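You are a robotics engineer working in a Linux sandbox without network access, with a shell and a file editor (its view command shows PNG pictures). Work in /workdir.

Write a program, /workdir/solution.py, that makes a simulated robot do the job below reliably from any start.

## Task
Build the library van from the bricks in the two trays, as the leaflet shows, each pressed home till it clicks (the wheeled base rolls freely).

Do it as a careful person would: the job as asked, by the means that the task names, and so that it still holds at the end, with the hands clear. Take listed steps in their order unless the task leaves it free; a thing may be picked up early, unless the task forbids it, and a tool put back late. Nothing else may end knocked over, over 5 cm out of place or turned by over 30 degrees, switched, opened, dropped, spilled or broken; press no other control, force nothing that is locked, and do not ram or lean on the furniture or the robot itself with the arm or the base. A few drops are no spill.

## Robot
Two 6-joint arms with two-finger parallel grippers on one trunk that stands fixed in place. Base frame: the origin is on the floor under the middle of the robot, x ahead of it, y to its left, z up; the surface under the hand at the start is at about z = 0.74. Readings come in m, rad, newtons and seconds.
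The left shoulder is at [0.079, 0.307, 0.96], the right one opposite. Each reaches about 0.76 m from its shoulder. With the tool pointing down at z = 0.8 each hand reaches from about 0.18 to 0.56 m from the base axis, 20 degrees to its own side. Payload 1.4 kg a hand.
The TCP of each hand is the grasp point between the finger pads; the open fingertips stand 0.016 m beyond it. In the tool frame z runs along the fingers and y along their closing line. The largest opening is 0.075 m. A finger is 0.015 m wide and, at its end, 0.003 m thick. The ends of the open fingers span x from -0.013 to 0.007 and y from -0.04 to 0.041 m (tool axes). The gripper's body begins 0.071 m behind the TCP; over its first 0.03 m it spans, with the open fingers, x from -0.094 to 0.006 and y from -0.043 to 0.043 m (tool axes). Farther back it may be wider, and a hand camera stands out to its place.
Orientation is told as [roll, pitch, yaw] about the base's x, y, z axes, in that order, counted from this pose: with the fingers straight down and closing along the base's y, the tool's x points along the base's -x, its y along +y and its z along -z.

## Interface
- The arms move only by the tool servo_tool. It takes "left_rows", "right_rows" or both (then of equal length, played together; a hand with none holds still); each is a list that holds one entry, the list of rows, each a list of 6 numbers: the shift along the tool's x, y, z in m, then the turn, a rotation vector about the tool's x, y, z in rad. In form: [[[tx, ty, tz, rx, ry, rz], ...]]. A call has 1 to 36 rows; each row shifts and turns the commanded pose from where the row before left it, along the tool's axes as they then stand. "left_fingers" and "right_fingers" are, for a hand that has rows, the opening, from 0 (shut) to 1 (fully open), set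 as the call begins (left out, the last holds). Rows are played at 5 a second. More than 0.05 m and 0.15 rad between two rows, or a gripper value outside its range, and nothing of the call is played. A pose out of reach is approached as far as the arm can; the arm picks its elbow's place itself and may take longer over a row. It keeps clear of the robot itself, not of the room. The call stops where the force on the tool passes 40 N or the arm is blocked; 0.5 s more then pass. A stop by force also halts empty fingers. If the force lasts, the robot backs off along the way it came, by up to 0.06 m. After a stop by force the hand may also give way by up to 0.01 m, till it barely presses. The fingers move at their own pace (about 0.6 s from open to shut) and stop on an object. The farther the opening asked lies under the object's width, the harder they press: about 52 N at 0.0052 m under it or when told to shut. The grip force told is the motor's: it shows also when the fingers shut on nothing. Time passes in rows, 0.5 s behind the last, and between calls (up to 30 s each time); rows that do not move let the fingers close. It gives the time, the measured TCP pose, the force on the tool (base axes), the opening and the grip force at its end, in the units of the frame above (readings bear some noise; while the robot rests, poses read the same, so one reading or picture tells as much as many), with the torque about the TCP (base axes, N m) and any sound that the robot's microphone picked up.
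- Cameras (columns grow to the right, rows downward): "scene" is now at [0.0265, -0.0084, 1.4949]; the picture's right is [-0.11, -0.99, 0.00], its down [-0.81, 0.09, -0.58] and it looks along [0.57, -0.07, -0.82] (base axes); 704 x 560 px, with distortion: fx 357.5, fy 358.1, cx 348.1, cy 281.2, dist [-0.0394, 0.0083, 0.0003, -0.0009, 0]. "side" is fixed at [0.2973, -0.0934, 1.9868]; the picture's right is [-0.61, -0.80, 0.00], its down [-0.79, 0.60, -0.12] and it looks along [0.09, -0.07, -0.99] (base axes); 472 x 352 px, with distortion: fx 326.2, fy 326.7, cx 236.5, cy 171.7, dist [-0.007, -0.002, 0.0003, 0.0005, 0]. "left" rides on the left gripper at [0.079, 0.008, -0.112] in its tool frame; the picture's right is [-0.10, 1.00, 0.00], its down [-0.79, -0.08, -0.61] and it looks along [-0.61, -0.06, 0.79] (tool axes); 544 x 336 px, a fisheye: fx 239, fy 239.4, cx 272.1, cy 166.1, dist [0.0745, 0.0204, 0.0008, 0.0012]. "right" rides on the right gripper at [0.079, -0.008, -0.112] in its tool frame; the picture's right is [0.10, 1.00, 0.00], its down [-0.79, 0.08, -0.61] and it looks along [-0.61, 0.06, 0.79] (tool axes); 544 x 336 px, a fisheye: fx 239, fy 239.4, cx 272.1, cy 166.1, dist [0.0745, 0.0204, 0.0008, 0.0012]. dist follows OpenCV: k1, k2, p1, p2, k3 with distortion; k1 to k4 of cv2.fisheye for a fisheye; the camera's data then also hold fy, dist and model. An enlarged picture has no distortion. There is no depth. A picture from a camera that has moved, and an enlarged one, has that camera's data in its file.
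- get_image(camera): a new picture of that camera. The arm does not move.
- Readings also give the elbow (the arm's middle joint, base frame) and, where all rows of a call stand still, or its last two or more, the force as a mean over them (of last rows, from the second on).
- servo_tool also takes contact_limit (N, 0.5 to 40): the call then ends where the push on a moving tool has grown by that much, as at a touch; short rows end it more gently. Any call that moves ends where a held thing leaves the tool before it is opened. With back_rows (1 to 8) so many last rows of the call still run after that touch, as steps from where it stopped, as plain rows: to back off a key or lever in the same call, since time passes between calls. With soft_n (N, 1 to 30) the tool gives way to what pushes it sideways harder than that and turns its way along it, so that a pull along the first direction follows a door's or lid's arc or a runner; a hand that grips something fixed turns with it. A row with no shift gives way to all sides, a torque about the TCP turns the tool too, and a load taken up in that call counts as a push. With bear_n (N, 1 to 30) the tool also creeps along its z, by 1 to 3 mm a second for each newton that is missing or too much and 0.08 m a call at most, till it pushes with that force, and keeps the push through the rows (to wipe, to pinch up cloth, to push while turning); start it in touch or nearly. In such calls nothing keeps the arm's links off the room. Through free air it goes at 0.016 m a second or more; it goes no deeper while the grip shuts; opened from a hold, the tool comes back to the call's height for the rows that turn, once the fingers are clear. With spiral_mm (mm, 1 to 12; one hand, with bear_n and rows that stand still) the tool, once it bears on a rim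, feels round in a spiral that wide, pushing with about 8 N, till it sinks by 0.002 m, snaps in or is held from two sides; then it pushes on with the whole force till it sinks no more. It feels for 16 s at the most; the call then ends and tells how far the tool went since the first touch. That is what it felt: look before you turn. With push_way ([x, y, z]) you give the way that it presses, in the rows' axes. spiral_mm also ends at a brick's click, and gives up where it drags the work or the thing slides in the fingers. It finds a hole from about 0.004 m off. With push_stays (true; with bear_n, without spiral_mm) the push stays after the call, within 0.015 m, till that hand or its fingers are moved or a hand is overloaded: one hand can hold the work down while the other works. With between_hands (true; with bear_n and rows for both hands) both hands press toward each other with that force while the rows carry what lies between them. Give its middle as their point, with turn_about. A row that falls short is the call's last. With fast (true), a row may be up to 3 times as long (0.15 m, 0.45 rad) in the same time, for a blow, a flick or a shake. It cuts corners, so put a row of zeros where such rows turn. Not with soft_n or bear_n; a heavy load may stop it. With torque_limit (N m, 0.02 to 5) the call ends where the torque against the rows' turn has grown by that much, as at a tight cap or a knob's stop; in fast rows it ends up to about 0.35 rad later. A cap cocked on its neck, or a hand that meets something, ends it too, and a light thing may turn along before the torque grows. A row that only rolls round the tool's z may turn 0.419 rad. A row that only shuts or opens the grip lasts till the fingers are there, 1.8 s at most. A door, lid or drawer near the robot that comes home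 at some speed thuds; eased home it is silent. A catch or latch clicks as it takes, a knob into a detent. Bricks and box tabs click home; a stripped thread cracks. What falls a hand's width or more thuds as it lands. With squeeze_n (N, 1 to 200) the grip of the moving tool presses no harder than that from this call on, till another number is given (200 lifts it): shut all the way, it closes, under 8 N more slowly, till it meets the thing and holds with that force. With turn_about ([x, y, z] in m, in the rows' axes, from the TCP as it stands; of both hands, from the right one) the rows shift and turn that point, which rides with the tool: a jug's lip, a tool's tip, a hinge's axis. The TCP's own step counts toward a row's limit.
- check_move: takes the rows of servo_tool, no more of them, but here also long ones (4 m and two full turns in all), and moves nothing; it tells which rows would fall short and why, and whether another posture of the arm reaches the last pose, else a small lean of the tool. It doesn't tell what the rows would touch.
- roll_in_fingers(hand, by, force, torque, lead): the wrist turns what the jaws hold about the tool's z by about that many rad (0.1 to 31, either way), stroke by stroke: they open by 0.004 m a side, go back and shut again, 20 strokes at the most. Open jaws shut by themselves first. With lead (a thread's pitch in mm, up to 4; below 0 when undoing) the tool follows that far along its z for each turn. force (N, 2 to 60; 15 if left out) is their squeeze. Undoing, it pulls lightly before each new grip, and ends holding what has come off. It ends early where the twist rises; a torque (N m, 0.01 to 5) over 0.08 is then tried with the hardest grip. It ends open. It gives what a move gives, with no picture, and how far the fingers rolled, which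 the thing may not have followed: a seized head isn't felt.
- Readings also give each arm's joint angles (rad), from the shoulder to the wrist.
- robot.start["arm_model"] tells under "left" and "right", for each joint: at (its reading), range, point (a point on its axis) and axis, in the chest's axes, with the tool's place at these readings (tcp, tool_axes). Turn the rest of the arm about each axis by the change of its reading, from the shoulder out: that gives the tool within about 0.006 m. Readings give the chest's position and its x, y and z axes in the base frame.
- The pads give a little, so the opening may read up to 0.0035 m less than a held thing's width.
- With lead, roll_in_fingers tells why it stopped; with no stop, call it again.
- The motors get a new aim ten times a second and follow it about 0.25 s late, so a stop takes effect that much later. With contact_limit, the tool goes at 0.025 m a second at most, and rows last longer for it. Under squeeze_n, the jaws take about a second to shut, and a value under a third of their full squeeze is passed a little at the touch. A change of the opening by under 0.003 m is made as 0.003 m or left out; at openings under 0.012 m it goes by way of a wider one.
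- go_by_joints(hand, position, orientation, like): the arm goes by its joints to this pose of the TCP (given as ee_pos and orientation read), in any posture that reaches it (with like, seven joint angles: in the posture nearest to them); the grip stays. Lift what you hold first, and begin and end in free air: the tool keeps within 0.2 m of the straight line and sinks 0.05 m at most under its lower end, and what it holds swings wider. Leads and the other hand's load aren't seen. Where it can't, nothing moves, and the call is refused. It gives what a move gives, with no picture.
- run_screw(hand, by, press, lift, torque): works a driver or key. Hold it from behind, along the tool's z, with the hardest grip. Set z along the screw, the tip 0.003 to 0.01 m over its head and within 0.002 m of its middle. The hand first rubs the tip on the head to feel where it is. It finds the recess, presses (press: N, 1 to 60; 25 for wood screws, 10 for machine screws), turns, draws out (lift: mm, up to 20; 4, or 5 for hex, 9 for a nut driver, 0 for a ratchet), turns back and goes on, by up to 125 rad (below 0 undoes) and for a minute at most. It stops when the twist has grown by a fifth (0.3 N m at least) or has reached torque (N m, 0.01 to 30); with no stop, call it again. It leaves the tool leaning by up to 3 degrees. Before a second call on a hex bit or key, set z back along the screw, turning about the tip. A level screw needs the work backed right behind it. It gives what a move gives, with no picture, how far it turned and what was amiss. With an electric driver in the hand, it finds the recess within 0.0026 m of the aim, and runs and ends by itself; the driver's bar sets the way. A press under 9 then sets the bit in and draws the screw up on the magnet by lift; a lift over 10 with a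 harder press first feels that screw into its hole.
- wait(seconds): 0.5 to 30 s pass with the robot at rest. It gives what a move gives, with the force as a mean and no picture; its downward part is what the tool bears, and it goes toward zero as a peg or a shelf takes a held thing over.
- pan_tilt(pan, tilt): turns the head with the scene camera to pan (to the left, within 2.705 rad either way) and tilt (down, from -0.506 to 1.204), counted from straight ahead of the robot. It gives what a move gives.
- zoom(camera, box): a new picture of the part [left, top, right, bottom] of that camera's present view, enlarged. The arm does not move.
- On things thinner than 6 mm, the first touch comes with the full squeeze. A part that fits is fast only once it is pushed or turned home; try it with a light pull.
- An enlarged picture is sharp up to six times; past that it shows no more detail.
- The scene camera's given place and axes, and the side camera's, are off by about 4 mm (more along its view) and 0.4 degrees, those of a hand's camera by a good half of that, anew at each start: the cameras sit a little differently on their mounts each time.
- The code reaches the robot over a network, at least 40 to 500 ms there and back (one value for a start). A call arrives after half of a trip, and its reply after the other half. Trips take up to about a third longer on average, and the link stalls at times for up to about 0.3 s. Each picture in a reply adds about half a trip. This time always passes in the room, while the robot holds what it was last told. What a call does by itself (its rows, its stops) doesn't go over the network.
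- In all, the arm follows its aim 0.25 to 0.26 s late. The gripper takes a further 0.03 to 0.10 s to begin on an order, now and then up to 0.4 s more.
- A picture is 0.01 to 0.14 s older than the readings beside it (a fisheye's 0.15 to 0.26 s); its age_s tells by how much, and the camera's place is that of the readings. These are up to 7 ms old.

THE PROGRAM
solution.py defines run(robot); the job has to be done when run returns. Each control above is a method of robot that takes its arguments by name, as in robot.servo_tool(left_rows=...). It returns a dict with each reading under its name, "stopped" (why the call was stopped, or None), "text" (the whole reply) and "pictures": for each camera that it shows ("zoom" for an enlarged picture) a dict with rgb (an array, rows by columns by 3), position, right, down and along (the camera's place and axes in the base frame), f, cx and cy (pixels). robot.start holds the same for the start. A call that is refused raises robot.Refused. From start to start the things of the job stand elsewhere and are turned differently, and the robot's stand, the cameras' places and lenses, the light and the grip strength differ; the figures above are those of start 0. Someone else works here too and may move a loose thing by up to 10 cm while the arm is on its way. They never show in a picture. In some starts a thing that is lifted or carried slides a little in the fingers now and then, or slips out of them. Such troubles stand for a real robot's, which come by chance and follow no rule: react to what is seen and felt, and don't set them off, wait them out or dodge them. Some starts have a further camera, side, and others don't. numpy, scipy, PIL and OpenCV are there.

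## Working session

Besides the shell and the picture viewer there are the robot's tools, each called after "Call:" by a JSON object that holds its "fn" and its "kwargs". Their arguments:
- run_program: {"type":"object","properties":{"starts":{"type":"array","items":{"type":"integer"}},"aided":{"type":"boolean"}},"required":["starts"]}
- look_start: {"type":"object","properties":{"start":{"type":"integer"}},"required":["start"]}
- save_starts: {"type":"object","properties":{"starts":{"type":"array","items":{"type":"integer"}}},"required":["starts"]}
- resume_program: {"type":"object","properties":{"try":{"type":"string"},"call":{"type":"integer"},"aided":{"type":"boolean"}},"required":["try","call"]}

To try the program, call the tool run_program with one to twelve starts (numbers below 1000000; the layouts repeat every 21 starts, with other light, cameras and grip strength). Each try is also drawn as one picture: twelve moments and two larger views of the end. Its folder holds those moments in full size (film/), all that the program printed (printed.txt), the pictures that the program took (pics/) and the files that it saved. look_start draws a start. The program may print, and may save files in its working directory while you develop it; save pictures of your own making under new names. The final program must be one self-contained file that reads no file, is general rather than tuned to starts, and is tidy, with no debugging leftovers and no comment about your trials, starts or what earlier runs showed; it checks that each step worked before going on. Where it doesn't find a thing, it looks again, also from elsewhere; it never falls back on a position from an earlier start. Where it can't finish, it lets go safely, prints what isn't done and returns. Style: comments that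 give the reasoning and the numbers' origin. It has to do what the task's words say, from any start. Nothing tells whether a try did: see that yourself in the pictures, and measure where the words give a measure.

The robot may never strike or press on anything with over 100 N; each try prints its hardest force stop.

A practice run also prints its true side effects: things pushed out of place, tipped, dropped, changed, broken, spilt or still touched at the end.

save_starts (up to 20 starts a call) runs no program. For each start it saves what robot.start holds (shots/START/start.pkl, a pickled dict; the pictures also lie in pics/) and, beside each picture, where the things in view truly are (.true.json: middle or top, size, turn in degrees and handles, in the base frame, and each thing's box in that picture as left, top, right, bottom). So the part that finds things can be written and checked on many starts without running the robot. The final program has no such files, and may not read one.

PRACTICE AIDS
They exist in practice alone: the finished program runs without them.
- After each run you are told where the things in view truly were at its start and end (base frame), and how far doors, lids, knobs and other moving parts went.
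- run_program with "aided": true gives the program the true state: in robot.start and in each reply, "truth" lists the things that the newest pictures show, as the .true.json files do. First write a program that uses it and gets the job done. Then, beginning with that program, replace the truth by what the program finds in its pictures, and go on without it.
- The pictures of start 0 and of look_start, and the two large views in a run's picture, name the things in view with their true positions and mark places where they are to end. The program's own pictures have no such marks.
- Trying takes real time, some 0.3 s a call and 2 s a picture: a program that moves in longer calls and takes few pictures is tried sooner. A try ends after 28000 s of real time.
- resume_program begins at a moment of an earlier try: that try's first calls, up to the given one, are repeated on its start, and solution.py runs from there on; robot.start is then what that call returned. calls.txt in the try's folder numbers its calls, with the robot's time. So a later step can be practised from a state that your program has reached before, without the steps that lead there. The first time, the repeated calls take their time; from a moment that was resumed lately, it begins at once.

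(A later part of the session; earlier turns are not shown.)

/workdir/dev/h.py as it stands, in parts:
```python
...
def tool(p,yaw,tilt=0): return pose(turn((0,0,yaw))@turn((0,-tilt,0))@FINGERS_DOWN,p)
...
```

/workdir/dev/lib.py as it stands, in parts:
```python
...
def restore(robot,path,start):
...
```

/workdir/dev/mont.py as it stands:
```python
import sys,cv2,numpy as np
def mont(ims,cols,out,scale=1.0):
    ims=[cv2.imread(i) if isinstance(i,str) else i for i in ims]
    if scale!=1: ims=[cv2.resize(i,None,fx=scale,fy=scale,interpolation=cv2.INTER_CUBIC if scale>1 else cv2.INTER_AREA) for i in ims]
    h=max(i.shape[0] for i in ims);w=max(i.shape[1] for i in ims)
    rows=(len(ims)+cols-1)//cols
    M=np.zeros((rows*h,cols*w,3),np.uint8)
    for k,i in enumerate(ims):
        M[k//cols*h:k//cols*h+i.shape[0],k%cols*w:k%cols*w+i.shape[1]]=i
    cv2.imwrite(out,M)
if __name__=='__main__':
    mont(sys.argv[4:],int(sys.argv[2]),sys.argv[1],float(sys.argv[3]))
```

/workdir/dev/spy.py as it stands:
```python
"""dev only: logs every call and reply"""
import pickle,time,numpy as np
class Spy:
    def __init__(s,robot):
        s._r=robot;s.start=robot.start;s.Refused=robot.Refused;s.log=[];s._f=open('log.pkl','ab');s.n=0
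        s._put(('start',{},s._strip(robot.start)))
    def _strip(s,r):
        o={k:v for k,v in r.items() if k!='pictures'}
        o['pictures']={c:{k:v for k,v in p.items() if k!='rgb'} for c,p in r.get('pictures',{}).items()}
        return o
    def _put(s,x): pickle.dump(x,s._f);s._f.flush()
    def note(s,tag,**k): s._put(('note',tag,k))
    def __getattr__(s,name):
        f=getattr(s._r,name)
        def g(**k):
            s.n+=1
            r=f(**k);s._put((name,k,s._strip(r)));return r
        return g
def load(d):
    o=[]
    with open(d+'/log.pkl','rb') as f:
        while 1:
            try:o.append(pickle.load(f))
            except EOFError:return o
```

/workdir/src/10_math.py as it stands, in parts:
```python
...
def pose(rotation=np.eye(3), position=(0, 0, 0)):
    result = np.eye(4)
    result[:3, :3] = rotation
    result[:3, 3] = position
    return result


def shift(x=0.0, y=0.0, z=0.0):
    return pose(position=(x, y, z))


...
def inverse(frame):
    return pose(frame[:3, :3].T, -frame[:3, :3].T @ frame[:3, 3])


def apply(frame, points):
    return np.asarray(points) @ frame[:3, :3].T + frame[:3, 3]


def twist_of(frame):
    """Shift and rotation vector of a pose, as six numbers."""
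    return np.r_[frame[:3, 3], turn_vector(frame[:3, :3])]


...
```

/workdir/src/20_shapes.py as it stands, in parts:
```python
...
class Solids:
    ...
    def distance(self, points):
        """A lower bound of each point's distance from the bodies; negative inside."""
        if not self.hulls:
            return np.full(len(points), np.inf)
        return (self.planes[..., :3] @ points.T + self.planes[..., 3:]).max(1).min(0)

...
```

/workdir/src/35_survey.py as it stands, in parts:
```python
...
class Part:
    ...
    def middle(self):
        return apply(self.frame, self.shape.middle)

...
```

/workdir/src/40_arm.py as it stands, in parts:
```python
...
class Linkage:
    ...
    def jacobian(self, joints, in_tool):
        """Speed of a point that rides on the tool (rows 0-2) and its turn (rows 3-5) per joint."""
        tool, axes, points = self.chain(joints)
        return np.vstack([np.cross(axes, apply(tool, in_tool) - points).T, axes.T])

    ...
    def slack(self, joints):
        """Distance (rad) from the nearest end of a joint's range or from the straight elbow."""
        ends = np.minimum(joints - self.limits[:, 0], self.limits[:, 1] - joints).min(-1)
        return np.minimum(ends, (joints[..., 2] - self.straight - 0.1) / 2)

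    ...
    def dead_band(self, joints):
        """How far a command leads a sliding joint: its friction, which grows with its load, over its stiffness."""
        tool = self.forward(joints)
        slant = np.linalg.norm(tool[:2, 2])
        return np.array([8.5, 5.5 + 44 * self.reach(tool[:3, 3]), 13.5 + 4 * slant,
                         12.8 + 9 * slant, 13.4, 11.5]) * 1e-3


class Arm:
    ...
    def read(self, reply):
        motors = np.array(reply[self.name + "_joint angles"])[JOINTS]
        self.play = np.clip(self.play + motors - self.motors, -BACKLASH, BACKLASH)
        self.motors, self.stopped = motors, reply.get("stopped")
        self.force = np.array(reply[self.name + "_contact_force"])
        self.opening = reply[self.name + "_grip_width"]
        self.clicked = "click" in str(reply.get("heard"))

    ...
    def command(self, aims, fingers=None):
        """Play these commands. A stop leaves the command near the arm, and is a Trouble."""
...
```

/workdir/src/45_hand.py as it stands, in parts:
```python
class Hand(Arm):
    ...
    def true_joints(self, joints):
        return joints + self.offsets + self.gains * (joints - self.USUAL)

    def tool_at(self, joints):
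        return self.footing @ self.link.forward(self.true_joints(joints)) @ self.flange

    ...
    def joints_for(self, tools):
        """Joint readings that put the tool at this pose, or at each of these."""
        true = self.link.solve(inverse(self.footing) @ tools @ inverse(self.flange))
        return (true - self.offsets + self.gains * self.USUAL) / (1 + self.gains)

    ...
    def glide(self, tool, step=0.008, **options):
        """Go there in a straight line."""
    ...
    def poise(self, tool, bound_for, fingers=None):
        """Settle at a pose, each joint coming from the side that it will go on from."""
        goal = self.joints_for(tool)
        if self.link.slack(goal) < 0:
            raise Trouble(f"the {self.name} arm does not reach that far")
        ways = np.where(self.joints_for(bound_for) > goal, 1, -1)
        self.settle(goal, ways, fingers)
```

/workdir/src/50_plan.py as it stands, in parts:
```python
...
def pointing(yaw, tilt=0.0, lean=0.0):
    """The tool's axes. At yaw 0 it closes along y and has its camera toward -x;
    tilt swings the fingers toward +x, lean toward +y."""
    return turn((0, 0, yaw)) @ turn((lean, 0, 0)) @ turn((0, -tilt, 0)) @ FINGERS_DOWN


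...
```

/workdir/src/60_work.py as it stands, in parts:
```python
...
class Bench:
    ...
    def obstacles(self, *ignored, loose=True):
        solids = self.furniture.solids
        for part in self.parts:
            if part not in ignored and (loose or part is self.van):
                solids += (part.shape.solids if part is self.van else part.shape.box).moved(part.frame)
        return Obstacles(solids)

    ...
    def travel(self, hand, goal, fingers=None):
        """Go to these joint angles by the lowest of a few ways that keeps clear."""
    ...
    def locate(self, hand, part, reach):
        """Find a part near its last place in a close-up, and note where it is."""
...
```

View /workdir/dev/m1.png

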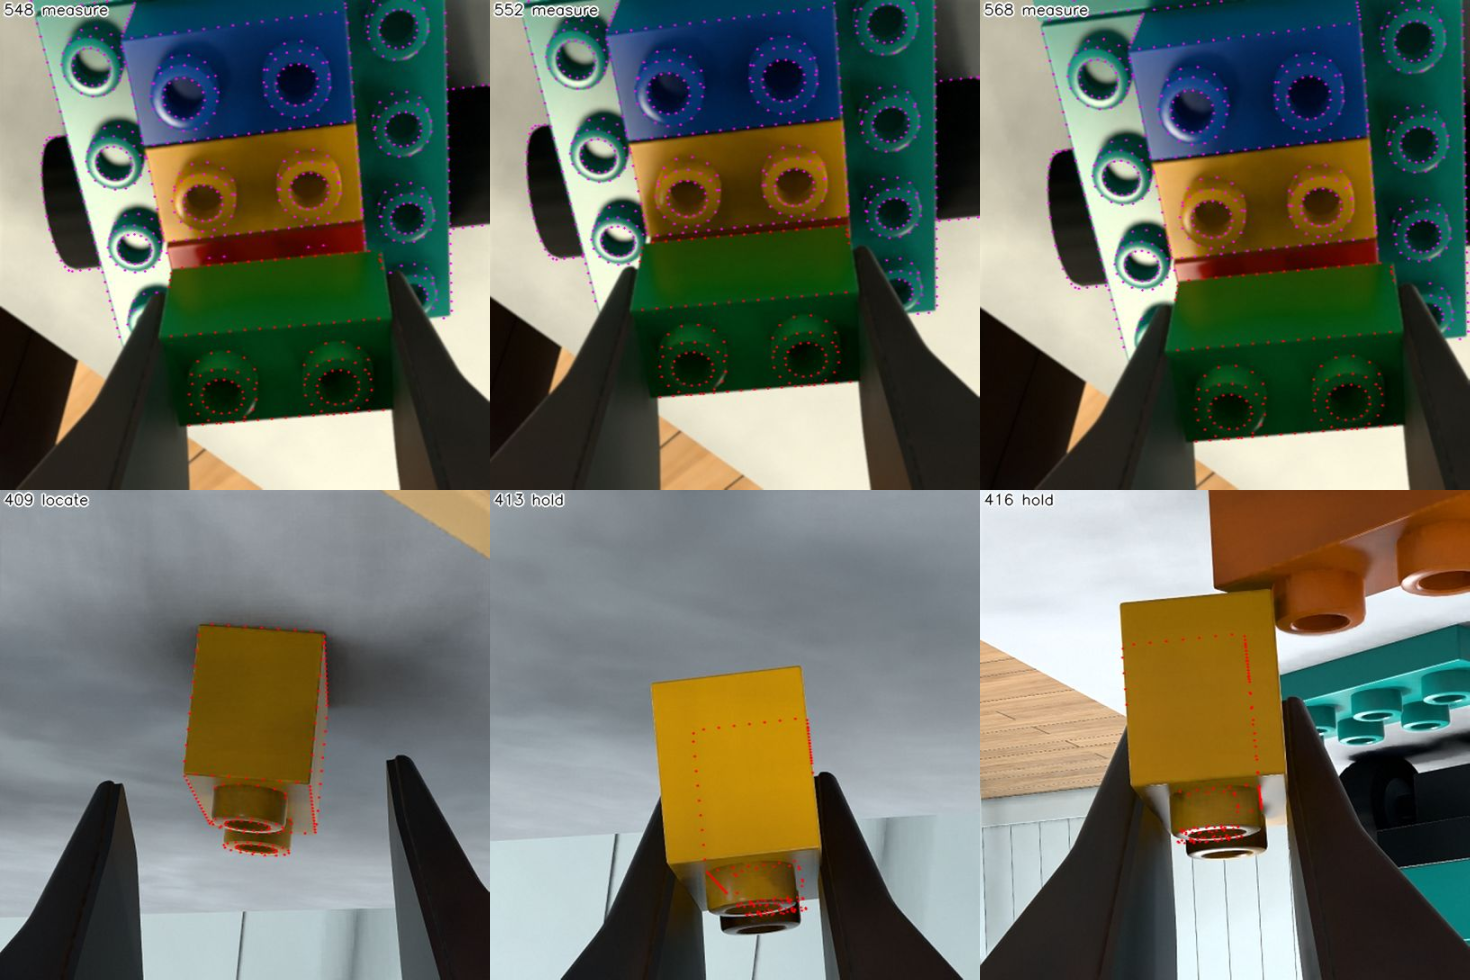

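```bash
cd /workdir && cat > dev/pr.py <<'E'
import sys,re
for d in sys.argv[1:]:
    print('==',d);L=open(d+'/notes.txt').read().split('\n');last=None;row=[];slot='';n0=0;cnt=0
    for l in L:
        if ' MOUNT ' in l: slot=l.split('slot=')[1].replace('brick ','').replace(' at','');cnt=0;nm=int(l.split()[0])
        m=re.match(r'(\d+) measure seen=\[([^]]*)\]',l)
        if m:
            last=[float(x) for x in m[2].split()]
            if row: row[-1]+=':%.1f'%last[2]
        m=re.match(r'(\d+)   press n=(\d+) clicked=(\w+)',l)
        if m:
            if not row: row=['%d t%.1f(%.1f,%.1f,%.1f)'%(int(m[1]),last[2],last[0],last[1],last[5])]
            row.append(m[2]+('*' if m[3]=='True' else ''))
        if 'MISSED' in l or 'SEATED' in l:
            cnt+=1
            if cnt<3: print('%-26s'%slot,int(l.split()[0])-nm,' '.join(row),l.split()[1][0])
            row=[]
E
python dev/pr.py runs/023_start{1,2,3,5}; python dev/mont.py dev/m1.png 4 0.7 runs/023_start2/fits/0{333,335,337,339}.jpg
```

```text
== runs/023_start1
teal 2x4 (-2, -1)          53 115 t3.2(-0.4,0.1,0.0) 5:3.0 10:2.8 15:2.6 20:2.3 25:-0.0:-0.0 S
teal 2x4 (-2, 1)           40 188 t3.8(-0.1,0.2,0.2) 5:3.4 10:3.1 15:2.9 20:2.7 25:0.1:0.2 S
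teal 2x4 (1, 0)            44 267 t2.6(-0.1,-0.8,0.3) 5:2.4 10:2.3 15:2.1 20:1.8 25:-0.3:-0.2 S
teal slope 2x4 (3, 0)      31 312 t3.3(0.3,-0.1,-0.0) 5:3.1 10:2.8 15:2.5 20:2.3 25:-0.6:-0.7 S
red 1x2 (-2.5, 0)          40 389 t4.6(0.5,0.1,1.0) 5:3.0 10*:0.2:0.2 S
== runs/023_start2
teal 2x4 (-2, 1)           42 107 t3.3(-0.4,-0.1,0.0) 5:3.0 10:2.7 15:2.6 20:2.5 25*:-0.1:-0.3 S
teal 2x4 (-2, -1)          42 180 t3.5(-0.1,-0.1,0.1) 5:3.3 10:3.0 15:2.8 20:0.2:0.2 S
teal 2x4 (1, 0)            38 249 t3.0(0.1,-0.7,-0.2) 5:2.7 10:2.5 15:2.2 20:0.0:0.0 S
teal slope 2x4 (3, 0)      30 290 t4.4(0.2,-0.5,-0.1) 5:3.1 10:3.2 15:2.4 20:2.4 25:-0.2:-1.1 S
red 1x2 (-2.5, 0)          26 334 t2.8(0.3,-0.3,-0.4) 5:3.4 10:3.5 15*:3.8 M
red 1x2 (-2.5, 0)          82 391 t3.4(-0.1,0.4,-0.0) 5:2.3 10*:-0.3:-0.3 S
yellow 1x2 (-1.5, 0)       24 428 t3.5(0.1,-0.3,-0.2) 5:0.2 10:0.2:0.0 S
blue 1x2 (-0.5, 0)         35 476 t2.7(-0.1,-0.3,0.1) 5:1.8 10:-0.7:-0.6 S
green 1x2 (-2.5, 0)        51 551 t2.9(0.4,-0.2,-1.2) 5*:1.9 10:1.8 15:1.9 20:1.9 25:2.0 30:1.9 34:2.0 M
green 1x2 (-2.5, 0)        81 581 t1.9(0.5,-0.1,-1.0) 5:2.0 10:2.1 15:2.1 20:2.3 25:2.2 30:2.2 34:2.3 M
green 1x2 (-2.5, 0)        42 945 t2.0(0.6,-0.1,-0.9) 5:2.0 10:2.0 15:2.0 20:2.3 25:2.3 30:2.3 34:2.3 M
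green 1x2 (-2.5, 0)        72 975 t1.9(0.6,-0.3,-1.0) 5:2.0 10:2.0 15:2.2 20:2.3 25:2.3 30:2.3 34:2.4 M
green 1x2 (-2.5, 0)        40 1346 t2.0(0.5,-0.2,-1.1) 5:2.1 10:2.2 15:2.1 20:2.2 25:2.3 30:2.2 34:2.5 M
green 1x2 (-2.5, 0)        94 1400 t3.4(0.3,-0.1,-1.0) 5:2.0 10:2.0 15:2.1 20:2.3 25:2.4 30:2.3 34:2.4 M
green 1x2 (-2.5, 0)        38 1692 t2.2(1.0,-0.4,-1.1) 5:2.4 10:2.6 15:2.6 20:2.8 25:2.9 30:2.8 34:3.0 M
green 1x2 (-2.5, 0)        64 1718 t2.8(0.6,-0.3,-1.0) 5:2.7 10:2.8 15:2.9 20:3.0 25:2.7 30:2.8 34:2.7 M
== runs/023_start3
teal 2x4 (-2, 1)           34 80 t3.9(0.0,0.0,0.1) 5:3.3 10:3.0 15:2.8 20:0.2:0.2 S
teal 2x4 (-2, -1)          34 125 t3.9(0.0,0.0,0.1) 5:3.1 10:2.9 15:2.6 20:2.3 25:0.2:0.2 S
teal 2x4 (1, 0)            40 192 t3.1(0.1,-0.6,0.1) 5:2.7 10:2.5 15:2.2 20:1.8 25:-0.2:-0.0 S
teal slope 2x4 (3, 0)      44 268 t3.4(-0.0,0.0,0.0) 5:3.3 10:3.1 15:2.7 20:2.5 25:-0.4:-0.8 S
red 1x2 (-2.5, 0)          25 329 t4.5(0.3,0.0,0.7) 5:4.5 10:4.2 15*:3.9 M
red 1x2 (-2.5, 0)          46 349 t3.3(-0.3,0.1,0.7) 5:3.4 10:3.3 15*:-0.1:-0.1 S
yellow 1x2 (-1.5, 0)       21 401 t3.6(-0.1,-0.2,-0.1) 5:0.3 10*:-0.1:-0.0 S
blue 1x2 (-0.5, 0)         27 462 t2.7(0.1,-0.1,-0.7) 5*:-1.1 10:-1.1:-1.0 S
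green 1x2 (-2.5, 0)        34 506 t3.7(0.2,0.0,-0.0) 5:3.7 10:3.7 15:3.6 20:3.6 M
green 1x2 (-2.5, 0)        49 524 t3.2(0.2,0.3,0.0) 5:2.0 10:-0.4:-0.3 S
purple 1x2 (-1.5, 0)       20 587 t3.4(-0.1,-0.2,0.9) 5:-0.1 10:-0.2:-0.0 S
orange 1x2 (-0.5, 0)       41 661 t2.9(0.2,-0.2,0.8) 5:1.6 10:-0.7:-0.6 S
white window 1x2 (1, 1.5)  28 702 t3.1(0.9,0.1,0.2) 5:2.6 10*:-0.1:-0.2 S
white window 1x2 (1, -1.5) 31 746 t4.1(-0.2,0.0,0.2) 5:1.0 10*:-0.3:-0.4 S
white window 1x4 (-3.5, 0) 30 789 t4.4(-0.3,0.2,0.2) 5:2.2 10:1.8 15:-0.5:-0.6 S
white window 1x4 (2.5, 0)  45 865 t3.1(0.1,-0.8,0.2) 5:2.6 10:-0.0:-0.0 S
== runs/023_start5
teal 2x4 (-2, -1)          32 129 t3.5(0.1,0.3,0.2) 5:3.2 10:3.0 15:2.8 20:2.5 25:0.0:0.1 S
teal 2x4 (-2, 1)           32 176 t3.6(0.0,0.2,-0.1) 5:3.2 10:2.9 15:2.8 20:0.2:0.2 S
teal 2x4 (1, 0)            29 261 t3.6(0.1,-0.2,-0.1) 5:3.6 10:3.6 15:3.6 M
teal 2x4 (1, 0)            52 279 t3.1(-0.1,0.6,0.1) 5:2.7 10:2.5 15:2.4 20:2.1 25*:-0.8:-0.8 S
teal slope 2x4 (3, 0)      40 352 t3.6(0.5,0.0,0.2) 5:3.1 10:3.0 15:2.7 20:2.5 25:-0.5:-0.1 S
red 1x2 (-2.5, 0)          34 404 t3.5(0.6,0.3,-1.3) 5:3.1 10*:-0.4:-0.4 S
yellow 1x2 (-1.5, 0)       29 464 t3.8(0.1,-0.1,-0.7) 5:0.3 10:0.1:0.2 S
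blue 1x2 (-0.5, 0)         21 515 t3.4(-0.0,-0.2,1.2) 5:3.2 10*:0.2:0.4 S
green 1x2 (-2.5, 0)        34 554 t3.4(0.2,0.1,-1.0) 5:3.5 10:3.5 15:3.5 20:3.4 25:3.5 30:3.4 34*:-1.2:-0.9 S
purple 1x2 (-1.5, 0)       81 676 t3.8(0.5,0.0,-0.5) 5:3.1 10*:-0.1:-0.2 S
orange 1x2 (-0.5, 0)       24 713 t3.6(-0.1,-0.2,1.0) 5:2.3 10:-0.6:-0.4 S
white window 1x2 (1, -1.5) 41 766 t3.0(0.3,-0.2,0.8) 5:2.7 10:-0.2:-0.8 S
white window 1x2 (1, 1.5)  28 828 t2.4(0.8,-0.0,-0.5) 5:-0.9 10:-0.9:-0.8 S
white window 1x4 (-3.5, 0) 59 922 t3.0(-0.4,0.3,-0.1) 5:2.1 10:1.6 15:-0.8:-0.8 S
white window 1x4 (2.5, 0)  29 985 t3.2(0.0,-0.4,0.2) 5:1.8 10:-0.7:-0.6 S
```

View /workdir/dev/m1.png

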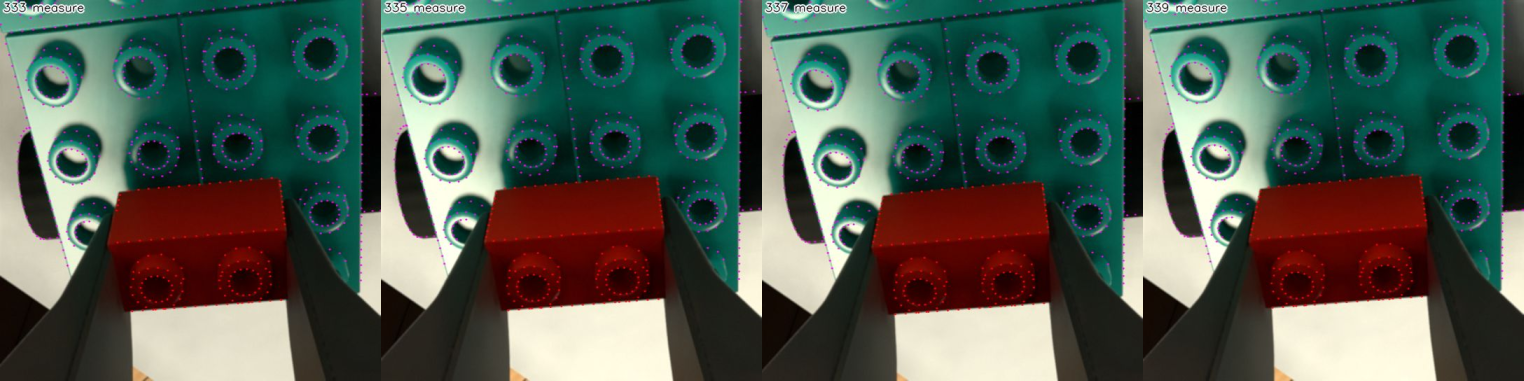

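```bash
cd /workdir && python - <<'E'
import sys;sys.path.insert(0,'dev')
from spy import load
for s in (1,2,3,5):
    L=load(f'runs/023_start{s}')
    print(s,[(i,x[0],x[2].get('heard')) for i,x in enumerate(L) if x[0]!='note' and ('click' in str(x[2].get('text')) or x[2].get('heard'))][:26])
L=load('runs/023_start2')
print(L[338][2]['text']);print(L[338][2].keys(),L[338][2]['pictures'].keys());print(L[339][2]['text'][:600])
E
sed -n 1,5p runs/023_start2/calls.txt | cut -c1-200; ls runs/023_start2; ls runs/023_start2/pics | wc -l
```

```text
1 [(391, 'servo_tool', 'click, click')]
2 [(115, 'servo_tool', 'click'), (338, 'servo_tool', 'click'), (393, 'servo_tool', 'click'), (483, 'servo_tool', 'pop'), (484, 'servo_tool', 'pop'), (551, 'servo_tool', 'click'), (1796, 'servo_tool', 'pop, click')]
3 [(333, 'servo_tool', 'click'), (353, 'servo_tool', 'click, click'), (403, 'servo_tool', 'click'), (462, 'servo_tool', 'click'), (704, 'servo_tool', 'click'), (748, 'servo_tool', 'click'), (859, 'servo_tool', 'pop')]
5 [(287, 'servo_tool', 'click'), (406, 'servo_tool', 'click, click'), (517, 'servo_tool', 'click'), (566, 'servo_tool', 'click, click'), (678, 'servo_tool', 'click, click'), (680, 'servo_tool', 'pop'), (683, 'servo_tool', 'click'), (931, 'servo_tool', 'pop')]
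time: 587.3
left_ee_pos: [0.3201, 0.0356, 0.8125]
left_orientation: [-0.063, -0.051, -2.26]
left_contact_force: [-2.2, 1.7, 16.4]
left_mean force: [-1.65, 2.02, 16.4]
left_torque: [-0.12, -0.12, 0.02]
left_grip_width: 0.031
left_grasp_force: 53.7
left_joint angles: [0.881, 0.606, 0.0, 1.714, 0.874, 1.51, -1.382]
left_elbow: [0.1681, 0.1689, 1.1769]
right_ee_pos: [0.2959, -0.4295, 1.0537]
right_orientation: [0.007, -0.328, -0.508]
right_contact_force: [-0.4, 0.0, 0.3]
right_mean force: [-0.62, 0.05, -0.61]
right_torque: [0.02, 0.02, -0.01]
right_grip_width: 0.0746
right_grasp_force: 0.1
right_joint angles: [-0.506, -0.108, 0.0, 1.625, 1.295, 1.564, 0.002]
right_elbow: [0.0529, -0.296, 1.2219]
left joints allow a turn about the tool's z of: [0.524, -3.665]
chest position: [-0.0003, 0.0001, 0.96]
chest axes: [[1.0, 0.0, 0.0002], [0.0, 1.0, 0.0], [-0.0002, 0.0, 1.0]]
head pan, tilt: [0.0, 1.002]
heard: click
dict_keys(['stopped', 'text', 'time', 'left_ee_pos', 'left_orientation', 'left_contact_force', 'left_mean force', 'left_torque', 'left_grip_width', 'left_grasp_force', 'left_joint angles', 'left_elbow', 'right_ee_pos', 'right_orientation', 'right_contact_force', 'right_mean force', 'right_torque', 'right_grip_width', 'right_grasp_force', 'right_joint angles', 'right_elbow', "left joints allow a turn about the tool's z of", 'chest position', 'chest axes', 'head pan, tilt', 'heard', 'pictures']) dict_keys([])
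4.56 times; it has an f, cx and cy of its own
1 4.3 s servo_tool
2 7.9 s servo_tool
3 9.1 s pan_tilt
4 9.2 s get_image
5 9.6 s zoom
calls.txt
ck
film
film.png
fits
keep.pkl
log.pkl
notes.txt
pics
printed.txt
solution.py
1670
```

```bash
cd /workdir && python - <<'E'
import sys;sys.path.insert(0,'dev')
from spy import load
def show(s,h,a,b):
    L=load(f'runs/023_start{s}')
    print('start',s)
    for i in range(a,b):
        n,k,r=L[i]
        if n=='servo_tool': print(' ',i,'t=%.1f'%r['time'],len(k[h+'_rows'][0]),k.get(h+'_fingers',''),r[h+'_ee_pos'],r[h+'_contact_force'],r[h+'_torque'],r[h+'_grip_width'],r.get('heard',''))
show(1,'right',113,130)
show(2,'left',426,437)
show(2,'left',474,486)
show(5,'left',674,685)
show(5,'left',920,933)
E
```

```text
start 1
  113 t=231.3 8  [0.3576, -0.1388, 0.7963] [-2.2, -1.8, 3.8] [0.08, 0.08, -0.02] 0.0306 
  115 t=234.2 8  [0.3571, -0.1385, 0.7954] [-1.1, -1.9, 8.2] [0.08, 0.08, -0.02] 0.0306 
  117 t=236.9 8  [0.3574, -0.1392, 0.7945] [-2.7, -0.8, 12.6] [0.07, 0.06, 0.05] 0.0306 
  119 t=239.8 8  [0.3571, -0.1392, 0.7935] [-2.3, -0.9, 16.3] [0.07, 0.05, -0.03] 0.0306 
  121 t=242.6 8  [0.357, -0.1392, 0.7928] [-1.5, -1.4, 21.6] [0.07, -0.02, 0.02] 0.0306 
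  123 t=245.4 8  [0.3553, -0.139, 0.7893] [-0.7, -0.8, 25.5] [0.17, -0.08, -0.03] 0.0306 
  125 t=247.4 4  [0.3581, -0.1392, 0.7932] [0.4, 0.1, 5.3] [0.3, -0.11, 0.06] 0.0306 
  126 t=248.5 2  [0.3582, -0.1389, 0.7936] [-0.1, -0.6, 3.6] [0.21, 0.0, 0.05] 0.0306 
  128 t=250.8 4 0.5146666666666666 [0.3583, -0.1389, 0.7936] [1.7, 0.7, 0.8] [-0.04, 0.04, 0.0] 0.0386 
  129 t=253.4 10  [0.3574, -0.1397, 0.8349] [1.2, -0.3, -0.7] [0.01, -0.02, -0.01] 0.0386 
start 2
  426 t=724.4 8  [0.3366, 0.0471, 0.8179] [-2.6, 2.3, 3.0] [0.05, -0.01, 0.0] 0.0307 
  428 t=727.2 8  [0.3364, 0.0476, 0.8142] [-1.4, 1.2, 6.0] [-0.03, -0.02, -0.04] 0.0307 
  430 t=729.9 8  [0.3361, 0.0476, 0.8137] [-1.8, 1.3, 10.7] [-0.03, -0.15, 0.03] 0.0307 
  432 t=731.8 4  [0.3365, 0.0471, 0.815] [-0.7, 0.0, 3.2] [-0.04, -0.22, 0.0] 0.0307 
  433 t=733.0 2  [0.3365, 0.047, 0.8154] [-1.8, 1.0, 0.9] [-0.03, -0.11, -0.03] 0.0307 
  435 t=735.1 4 0.516 [0.3365, 0.0471, 0.8154] [-2.6, 1.0, -0.8] [0.0, -0.04, 0.01] 0.0386 
  436 t=737.8 10  [0.3366, 0.0479, 0.8586] [-0.4, -0.1, -0.9] [0.01, 0.02, 0.03] 0.0386 
start 2
  474 t=806.1 8  [0.344, 0.0561, 0.8161] [-0.9, 0.8, 0.4] [0.01, 0.01, -0.02] 0.031 
  476 t=808.8 8  [0.3449, 0.0574, 0.8145] [-1.3, 0.0, 6.3] [0.05, 0.02, -0.03] 0.031 
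  478 t=811.5 8  [0.3444, 0.058, 0.8114] [-0.3, 0.6, 9.4] [-0.02, -0.13, 0.04] 0.031 
  480 t=813.5 4  [0.3439, 0.0564, 0.8127] [-1.3, 1.9, 2.2] [0.01, -0.12, 0.03] 0.031 
  481 t=814.6 2  [0.3439, 0.0559, 0.8131] [-0.6, 1.0, 1.3] [-0.02, -0.08, 0.02] 0.031 
  483 t=816.5 4 0.52 [0.3422, 0.0559, 0.8143] [-0.9, 0.3, -0.2] [-0.01, 0.06, 0.02] 0.0389 pop
  484 t=819.2 10  [0.3444, 0.0592, 0.8585] [1.3, -0.1, -0.9] [0.02, 0.02, -0.02] 0.0389 pop
start 5
  674 t=1231.8 8  [0.4207, 0.1453, 0.8374] [-3.8, 1.1, 2.4] [-0.01, 0.04, 0.02] 0.0308 
  676 t=1234.7 8  [0.4204, 0.145, 0.836] [-0.8, -0.4, 5.8] [0.01, 0.06, 0.01] 0.0308 
  678 t=1237.5 8  [0.4195, 0.1451, 0.8322] [-1.1, 0.2, 8.9] [0.02, 0.0, 0.0] 0.0308 click, click
  680 t=1239.6 4  [0.4205, 0.1454, 0.8339] [-2.2, 1.0, 1.9] [-0.12, -0.05, 0.0] 0.0308 pop
  681 t=1240.7 2  [0.421, 0.1456, 0.8346] [0.3, -0.4, 0.9] [-0.12, 0.05, 0.01] 0.0308 
  683 t=1242.9 4 0.5173333333333334 [0.421, 0.1455, 0.8347] [0.9, -0.2, -0.5] [0.01, -0.05, 0.0] 0.0388 click
  684 t=1245.7 10  [0.4197, 0.1462, 0.8787] [-1.3, 0.2, -0.5] [0.01, -0.04, -0.05] 0.0388 
start 5
  920 t=1693.1 8  [0.4378, 0.1843, 0.827] [-0.1, 0.4, 2.6] [0.03, 0.03, -0.02] 0.0626 
  922 t=1696.1 8  [0.4372, 0.184, 0.8249] [-4.7, 1.5, 6.4] [-0.03, -0.01, -0.01] 0.0626 
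  924 t=1699.0 8  [0.4374, 0.1848, 0.8237] [-2.2, 0.9, 10.4] [-0.01, 0.07, 0.0] 0.0626 
  926 t=1701.9 8  [0.4368, 0.1841, 0.8207] [-1.5, 1.2, 14.6] [-0.14, -0.04, 0.0] 0.0626 
  928 t=1704.0 4  [0.4368, 0.183, 0.8233] [-3.9, 2.3, 2.1] [-0.01, -0.18, -0.05] 0.0626 
  929 t=1705.1 2  [0.4379, 0.1828, 0.8238] [2.0, -0.1, 1.5] [-0.01, -0.12, 0.01] 0.0626 
  931 t=1707.4 4 0.9413333333333334 [0.4379, 0.1828, 0.8237] [-1.4, 0.3, -0.4] [0.02, -0.02, 0.0] 0.0706 pop
  932 t=1710.1 10  [0.4359, 0.1836, 0.866] [0.3, -0.1, -0.9] [-0.01, -0.04, -0.02] 0.0706 
```

```bash
cd /workdir && grep " ck " runs/023_start3/notes.txt | head -12 | tr '\n' ';'; cat > dev/x1.py <<'E'
from lib import *
def heard(robot): 
    return robot.last.get('heard')
def press_top(job,slot,at=(0,0),forces=(4,8,12,16,20,25,30,35),span=0.013):
    hand,van=job.builder,job.van
    top=SHAPES[slot.kind].high[2]
    yaws=(90,270)
    tools=[van.frame@slot.frame@shift(*at,top)@pose(pointing(y*DEG))@shift(0.0005,0,-FINGERTIP) for y in yaws]
    k=int(np.argmax([hand.slack(t) for t in tools]));rel=inverse(van.frame)@tools[k]
    job.travel(hand,hand.joints_for(van.frame@rel@shift(z=-0.03)),span)
    job.locate(hand,van,0.008)
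    for i in range(3):
        hand.poise(van.frame@rel@shift(z=-0.01),van.frame@rel)
        job.locate(hand,van,0.005)
        miss=twist_of(inverse(van.frame@rel)@hand.tool)
        if abs(miss[:2]).max()<1.2*MM: break
    hand.glide(van.frame@rel@shift(z=MM),step=0.004,free=False)
    touching=hand.aim.copy()
    per=-hand.link.jacobian(hand.true_joints(hand.joints),(0,0,FINGERTIP))[2]/STIFFNESS
    touching+=np.sign(per)*hand.link.dead_band(hand.joints)*(abs(per)>2e-4)
    out=[]
    for f in forces:
        p=touching+f*per
        hand.command(list(np.linspace(hand.aim,p,5)[1:])+[p]*4)
        out.append('%d:%.0fN %.1f %s'%(f,hand.force[2],(inverse(van.frame@rel)@hand.tool)[2,3]*1e3,heard(job.robot) or ''))
        if hand.force[2]>32: break
    hand.command(list(np.linspace(hand.aim,hand.motors,5)[1:]));out.append(str(heard(job.robot)))
    hand.command([hand.motors]*2)
    hand.glide(hand.tool@shift(z=-0.03));out.append(str(heard(job.robot)))
    print(slot,at,(miss*1e3)[:2].round(1),' | '.join(out))
def go(job):
    for slot in job.mounted: press_top(job,slot,(-0.008,0) if 'slope' in slot.kind else (0,0)) if 'slope' not in slot.kind else None
E
python - <<'E'
s=open('/workdir/dev/spy.py').read()
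s=s.replace("r=f(**k);s._put","r=f(**k);s.last=r;s._put")
open('/workdir/dev/spy.py','w').write(s)
E
cat > dev/gox.py <<'E'
import sys
# usage: gox.py module try call
m,t,c=sys.argv[1:4]
open('/workdir/solution.py','w').write(f'''import os;os.environ["OMP_NUM_THREADS"]=os.environ["OPENBLAS_NUM_THREADS"]="1"
import sys; sys.path.insert(0,'/workdir/dev')
from lib import *
from spy import Spy
import {m}
def run(robot):
    cv2.setNumThreads(1)
    robot=Spy(robot);SPY[0]=robot
    {m}.go(restore(robot,'/workdir/runs/{t}/ck/{int(c):04d}.pkl',{t.split('start')[1]}))
''')
E
cat >> dev/x1.py <<'E'
    for slot in job.mounted[:3]:
        for x in (-0.016,0.016): press_top(job,slot,(x,0),(8,16,25,32))
E
python dev/gox.py x1 023_start3 283
```

```text
0 ck real=0 cpu=0 mounted=0;28 ck real=58 cpu=13 mounted=0;45 ck real=83 cpu=15 mounted=0;93 ck real=154 cpu=19 mounted=1;140 ck real=217 cpu=24 mounted=2;156 ck real=237 cpu=25 mounted=2;207 ck real=330 cpu=31 mounted=3;227 ck real=361 cpu=32 mounted=3;283 ck real=461 cpu=37 mounted=4;300 ck real=491 cpu=39 mounted=4;360 ck real=595 cpu=44 mounted=5;377 ck real=619 cpu=45 mounted=5;
```

Call:
{"fn": "resume_program", "kwargs": {"try": "023_start3", "call": 283}}

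```text
start 3: the program ran to its end; ended at 688 s after 136 calls; force stops 0; side effects: none; picture: runs/024_start3/film.png
truly, at the start (base frame, m): black wheeled base middle [0.51, 0.001, 0.758], turned -91.0 degrees; teal two-by-four brick middle [0.285, -0.397, 0.752], turned -103.0 degrees; teal two-by-four brick middle [0.576, -0.271, 0.758], turned 135.0 degrees; teal two-by-four brick middle [0.382, -0.026, 0.752], turned 30.0 degrees; teal two-by-four sloped brick middle [0.495, -0.118, 0.752], turned 162.0 degrees; red one-by-two brick middle [0.573, 0.391, 0.758], turned -9.0 degrees; yellow one-by-two brick middle [0.51, 0.373, 0.758], turned -24.0 degrees; blue one-by-two brick middle [0.617, 0.083, 0.752], turned 75.0 degrees; green one-by-two brick middle [0.387, 0.041, 0.752], turned 15.0 degrees; purple one-by-two brick middle [0.575, -0.423, 0.758], turned -24.0 degrees; orange one-by-two brick middle [0.341, 0.36, 0.758], turned -35.0 degrees; white one-by-two window frame middle [0.313, -0.005, 0.761], turned 120.0 degrees; white one-by-two window frame middle [0.28, -0.173, 0.761], turned -123.0 degrees; white one-by-four window frame middle [0.609, -0.068, 0.761], turned -17.0 degrees; white one-by-four window frame middle [0.468, -0.313, 0.767], turned -58.0 degrees; teal two-by-four building plate middle [0.544, 0.492, 0.745], turned -149.0 degrees
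truly, at the end (base frame, m): black wheeled base middle [0.36, -0.121, 0.758], turned -57.0 degrees; teal two-by-four brick middle [0.364, -0.156, 0.784], turned -57.0 degrees; teal two-by-four brick middle [0.352, -0.107, 0.784], turned -147.0 degrees; teal two-by-four brick middle [0.391, -0.139, 0.784], turned -57.0 degrees; teal two-by-four sloped brick middle [0.334, -0.08, 0.784], turned 123.0 degrees; red one-by-two brick middle [0.573, 0.391, 0.758], turned -9.0 degrees; yellow one-by-two brick middle [0.51, 0.373, 0.758], turned -24.0 degrees; blue one-by-two brick middle [0.617, 0.083, 0.752], turned 75.0 degrees; green one-by-two brick middle [0.387, 0.041, 0.752], turned 15.0 degrees; purple one-by-two brick middle [0.575, -0.423, 0.758], turned -24.0 degrees; orange one-by-two brick middle [0.341, 0.36, 0.758], turned -35.0 degrees; white one-by-two window frame middle [0.313, -0.005, 0.761], turned 120.0 degrees; white one-by-two window frame middle [0.28, -0.173, 0.761], turned -123.0 degrees; white one-by-four window frame middle [0.609, -0.068, 0.761], turned -17.0 degrees; white one-by-four window frame middle [0.468, -0.313, 0.767], turned -58.0 degrees; teal two-by-four building plate middle [0.544, 0.492, 0.745], turned -149.0 degrees
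teal brick 2x4 at (-2, 1) (0, 0) [ 0.4 -0.7] 4:8N 0.6  | 8:11N 0.7  | 12:16N 0.9 click | 16:18N 1.6  | 20:23N 1.6  | 25:28N 3.5  | 30:32N 6.0  | 35:36N 6.7  | None | None
teal brick 2x4 at (-2, -1) (0, 0) [0.3 0.1] 4:8N 0.2  | 8:12N 0.6  | 12:15N 1.1  | 16:20N 1.4 click | 20:24N 2.2  | 25:26N 3.2  | 30:30N 7.1  | 35:35N 7.3  | None | None
teal brick 2x4 at (1, 0) (0, 0) [-0.4  1. ] 4:8N -1.4  | 8:13N -0.9  | 12:16N -0.3  | 16:21N 0.0  | 20:23N 1.1  | 25:27N 4.7  | 30:31N 5.8 click | 35:35N 6.5  | None | None
teal brick 2x4 at (-2, 1) (-0.016, 0) [ 0.4 -1. ] 8:11N -1.1  | 16:21N -0.4  | 25:29N 0.8  | 32:34N 4.8  | None | None
teal brick 2x4 at (-2, 1) (0.016, 0) [-0.9 -0.2] 8:12N -0.4  | 16:20N -0.3  | 25:28N 1.5  | 32:33N 4.8  | None | None
teal brick 2x4 at (-2, -1) (-0.016, 0) [-1.  -0.5] 8:16N -1.0  | 16:21N -0.3  | 25:28N 1.8  | 32:33N 5.4  | None | None
teal brick 2x4 at (-2, -1) (0.016, 0) [0.4 0.1] 8:12N -0.7  | 16:20N 0.9  | 25:28N 1.8  | 32:34N 5.4  | None | None
teal brick 2x4 at (1, 0) (-0.016, 0) [0.5 0.7] 8:10N 0.3  | 16:20N 1.1  | 25:28N 6.0  | 32:33N 6.7  | None | None
teal brick 2x4 at (1, 0) (0.016, 0) [ 0.2 -0.1] 8:12N 0.4  | 16:21N 0.5  | 25:27N 5.6  | 32:34N 5.7  | None | None
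```

```bash
cd /workdir && ls runs/023_start2/fits | awk '$1>="0470" && $1<="0522"' | tr '\n' ' '; python dev/mont.py dev/m1.png 4 0.7 runs/023_start2/fits/0{437,475,482,485,518}.jpg runs/023_start5/fits/0{930,933}.jpg runs/023_start3/fits/0860.jpg;  awk '$1>=855 && $1<=862' runs/023_start3/notes.txt | cut -c1-150
```

```text
0471.jpg 0473.jpg 0475.jpg 0477.jpg 0479.jpg 0482.jpg 0485.jpg 0488.jpg 0490.jpg 0492.jpg 0496.jpg 0499.jpg 0503.jpg 0507.jpg 0509.jpg 0511.jpg 0515.jpg 0517.jpg 0518.jpg 0520.jpg 856 measure seen=[-1.6 -0.3 6.5 0.8 0.9 0.1] scores=[0.333 0.342] van=[0.1 0.1 0.0 0.0 -0.1 0.0] force=[1.5 1.3 -0.4]
856   land at at=[-0.3 -0.1 3.8 0.9 0.4 0.1] promise=0.614
858 measure seen=[0.2 -0.2 6.5 1.0 0.5 0.1] scores=[0.339 0.33] van=[-0.2 0.1 -0.0 -0.0 -0.0 -0.0] force=[0.7 0.4 0.3]
858   land at at=[1.5 -0.0 3.8 1.0 0.0 0.1] promise=0.000323
860 measure seen=[-1.7 -0.2 6.7 1.0 0.9 0.1] scores=[0.353 0.333] van=[-0.6 -0.1 0.1 -0.0 0.1 -0.0] force=[1.5 1.3 -0.3]
860   land at at=[-0.3 -0.0 3.8 1.1 0.4 0.1] promise=0.593
862 measure seen=[-1.5 -0.3 6.7 1.0 0.9 0.1] scores=[0.354 0.337] van=[-0.0 -0.1 0.0 -0.0 0.0 0.0] force=[1.7 1 -1]
862   land at at=[-0.2 -0.0 3.8 1.1 0.4 0.1] promise=0.836
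```

View /workdir/dev/m1.png

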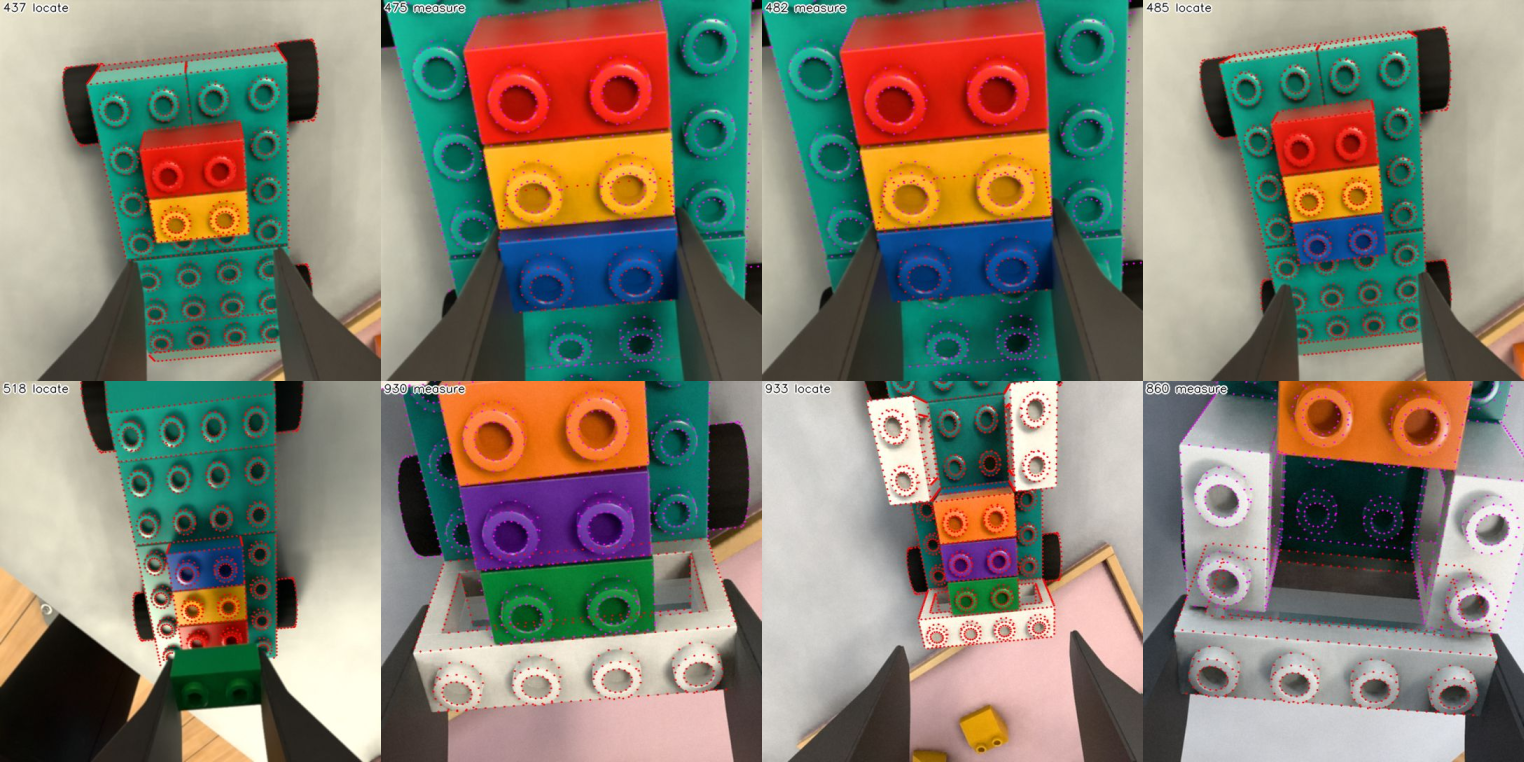

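```bash
cd /workdir && ls runs/023_start2/pics | grep -v json | sed -n 1,12p | tr '\n' ' '; python - <<'E'
import cv2,sys;sys.path.insert(0,'dev')
from mont import mont
d='runs/023_start2/fits/'
a=cv2.imread(d+'0485.jpg')[120:400,140:420];b=cv2.imread(d+'0437.jpg')[120:400,140:420];c=cv2.imread(d+'0552.jpg')[130:410,130:410];e=cv2.imread(d+'0520.jpg')[130:410,130:410]
mont([b,a,e,c],4,'dev/m1.png',1.4)
E
```

```text
000_left.png 000_right.png 000_scene.png 000_side.png 005_scene.png 006_zoom.png 007_zoom.png 008_zoom.png 009_zoom.png 010_zoom.png 011_zoom.png 012_zoom.png 
```

View /workdir/dev/m1.png

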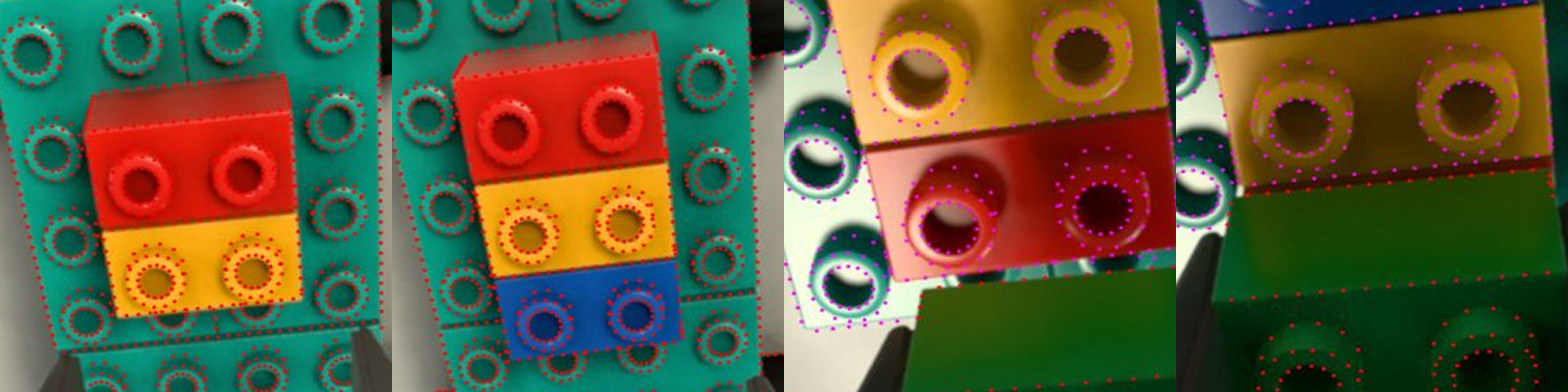

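```bash
cd /workdir && cat > dev/t1.py <<'E'
import sys;sys.path.insert(0,'/workdir/dev')
from lib import *
from spy import load
import pickle
class R: pass
r=R();job=restore(r,'runs/023_start1/ck/0398.pkl',1)
L=load('runs/023_start1')
h=job.hands[0];part=[p for p in job.parts if str(p)=='yellow brick 1x2'][0]
ob=job.obstacles(part)
for i in (408,410,411):
    x=L[i][2];q=np.array(x['left_joint angles'])[JOINTS];T=h.tool_at(q)
    pts=apply(T,HOUSING_POINTS);d=ob.distance(pts);k=d.argmin()
    print(i,q,x['left_contact_force'],x['left_torque'],T[:3,3],'room',d[k],HOUSING_POINTS[k],pts[k])
for p in job.parts:
    if p.middle[1]>0.2: print(p,p.middle)
print(job.furniture.trays)
E
python dev/t1.py
```

```text
408 [-0.005  1.283  0.757  0.489  2.042  0.771] [7.3, 0.1, -0.8] [-0.01, 0.02, 0.01] [0.688 0.351 0.766] room 0.026439959045935657 [ 0.091  0.026 -0.102] [0.58  0.264 0.776]
410 [-0.019  1.435  0.475  0.606  2.028  0.752] [-7.4, -0.4, 1.2] [0.03, 0.02, 0.01] [0.704 0.359 0.76 ] room 0.015158291048260275 [ 0.104 -0.026 -0.102] [0.629 0.231 0.768]
411 [-0.021  1.435  0.473  0.593  2.028  0.752] [2.6, 0.5, 0.4] [0.0, 0.03, -0.04] [0.707 0.36  0.762] room 0.016207492038693205 [ 0.104 -0.026 -0.102] [0.632 0.233 0.769]
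teal plate 2x4 [0.55  0.311 0.751]
yellow slope 2x2 [0.387 0.297 0.758]
yellow slope 2x2 [0.496 0.23  0.758]
yellow brick 1x2 [0.705 0.367 0.752]
white plate 3x4 [0.5   0.466 0.745]
[(array([[ 1.   , -0.026,  0.   ,  0.489],
       [ 0.026,  1.   ,  0.   ,  0.25 ],
       [ 0.   ,  0.   ,  1.   ,  0.74 ],
       [ 0.   ,  0.   ,  0.   ,  1.   ]]), array([0.158, 0.136])), (array([[ 0.998,  0.061,  0.   ,  0.546],
       [-0.061,  0.998,  0.   , -0.394],
       [ 0.   ,  0.   ,  1.   ,  0.74 ],
       [ 0.   ,  0.   ,  0.   ,  1.   ]]), array([0.154, 0.135]))]
```

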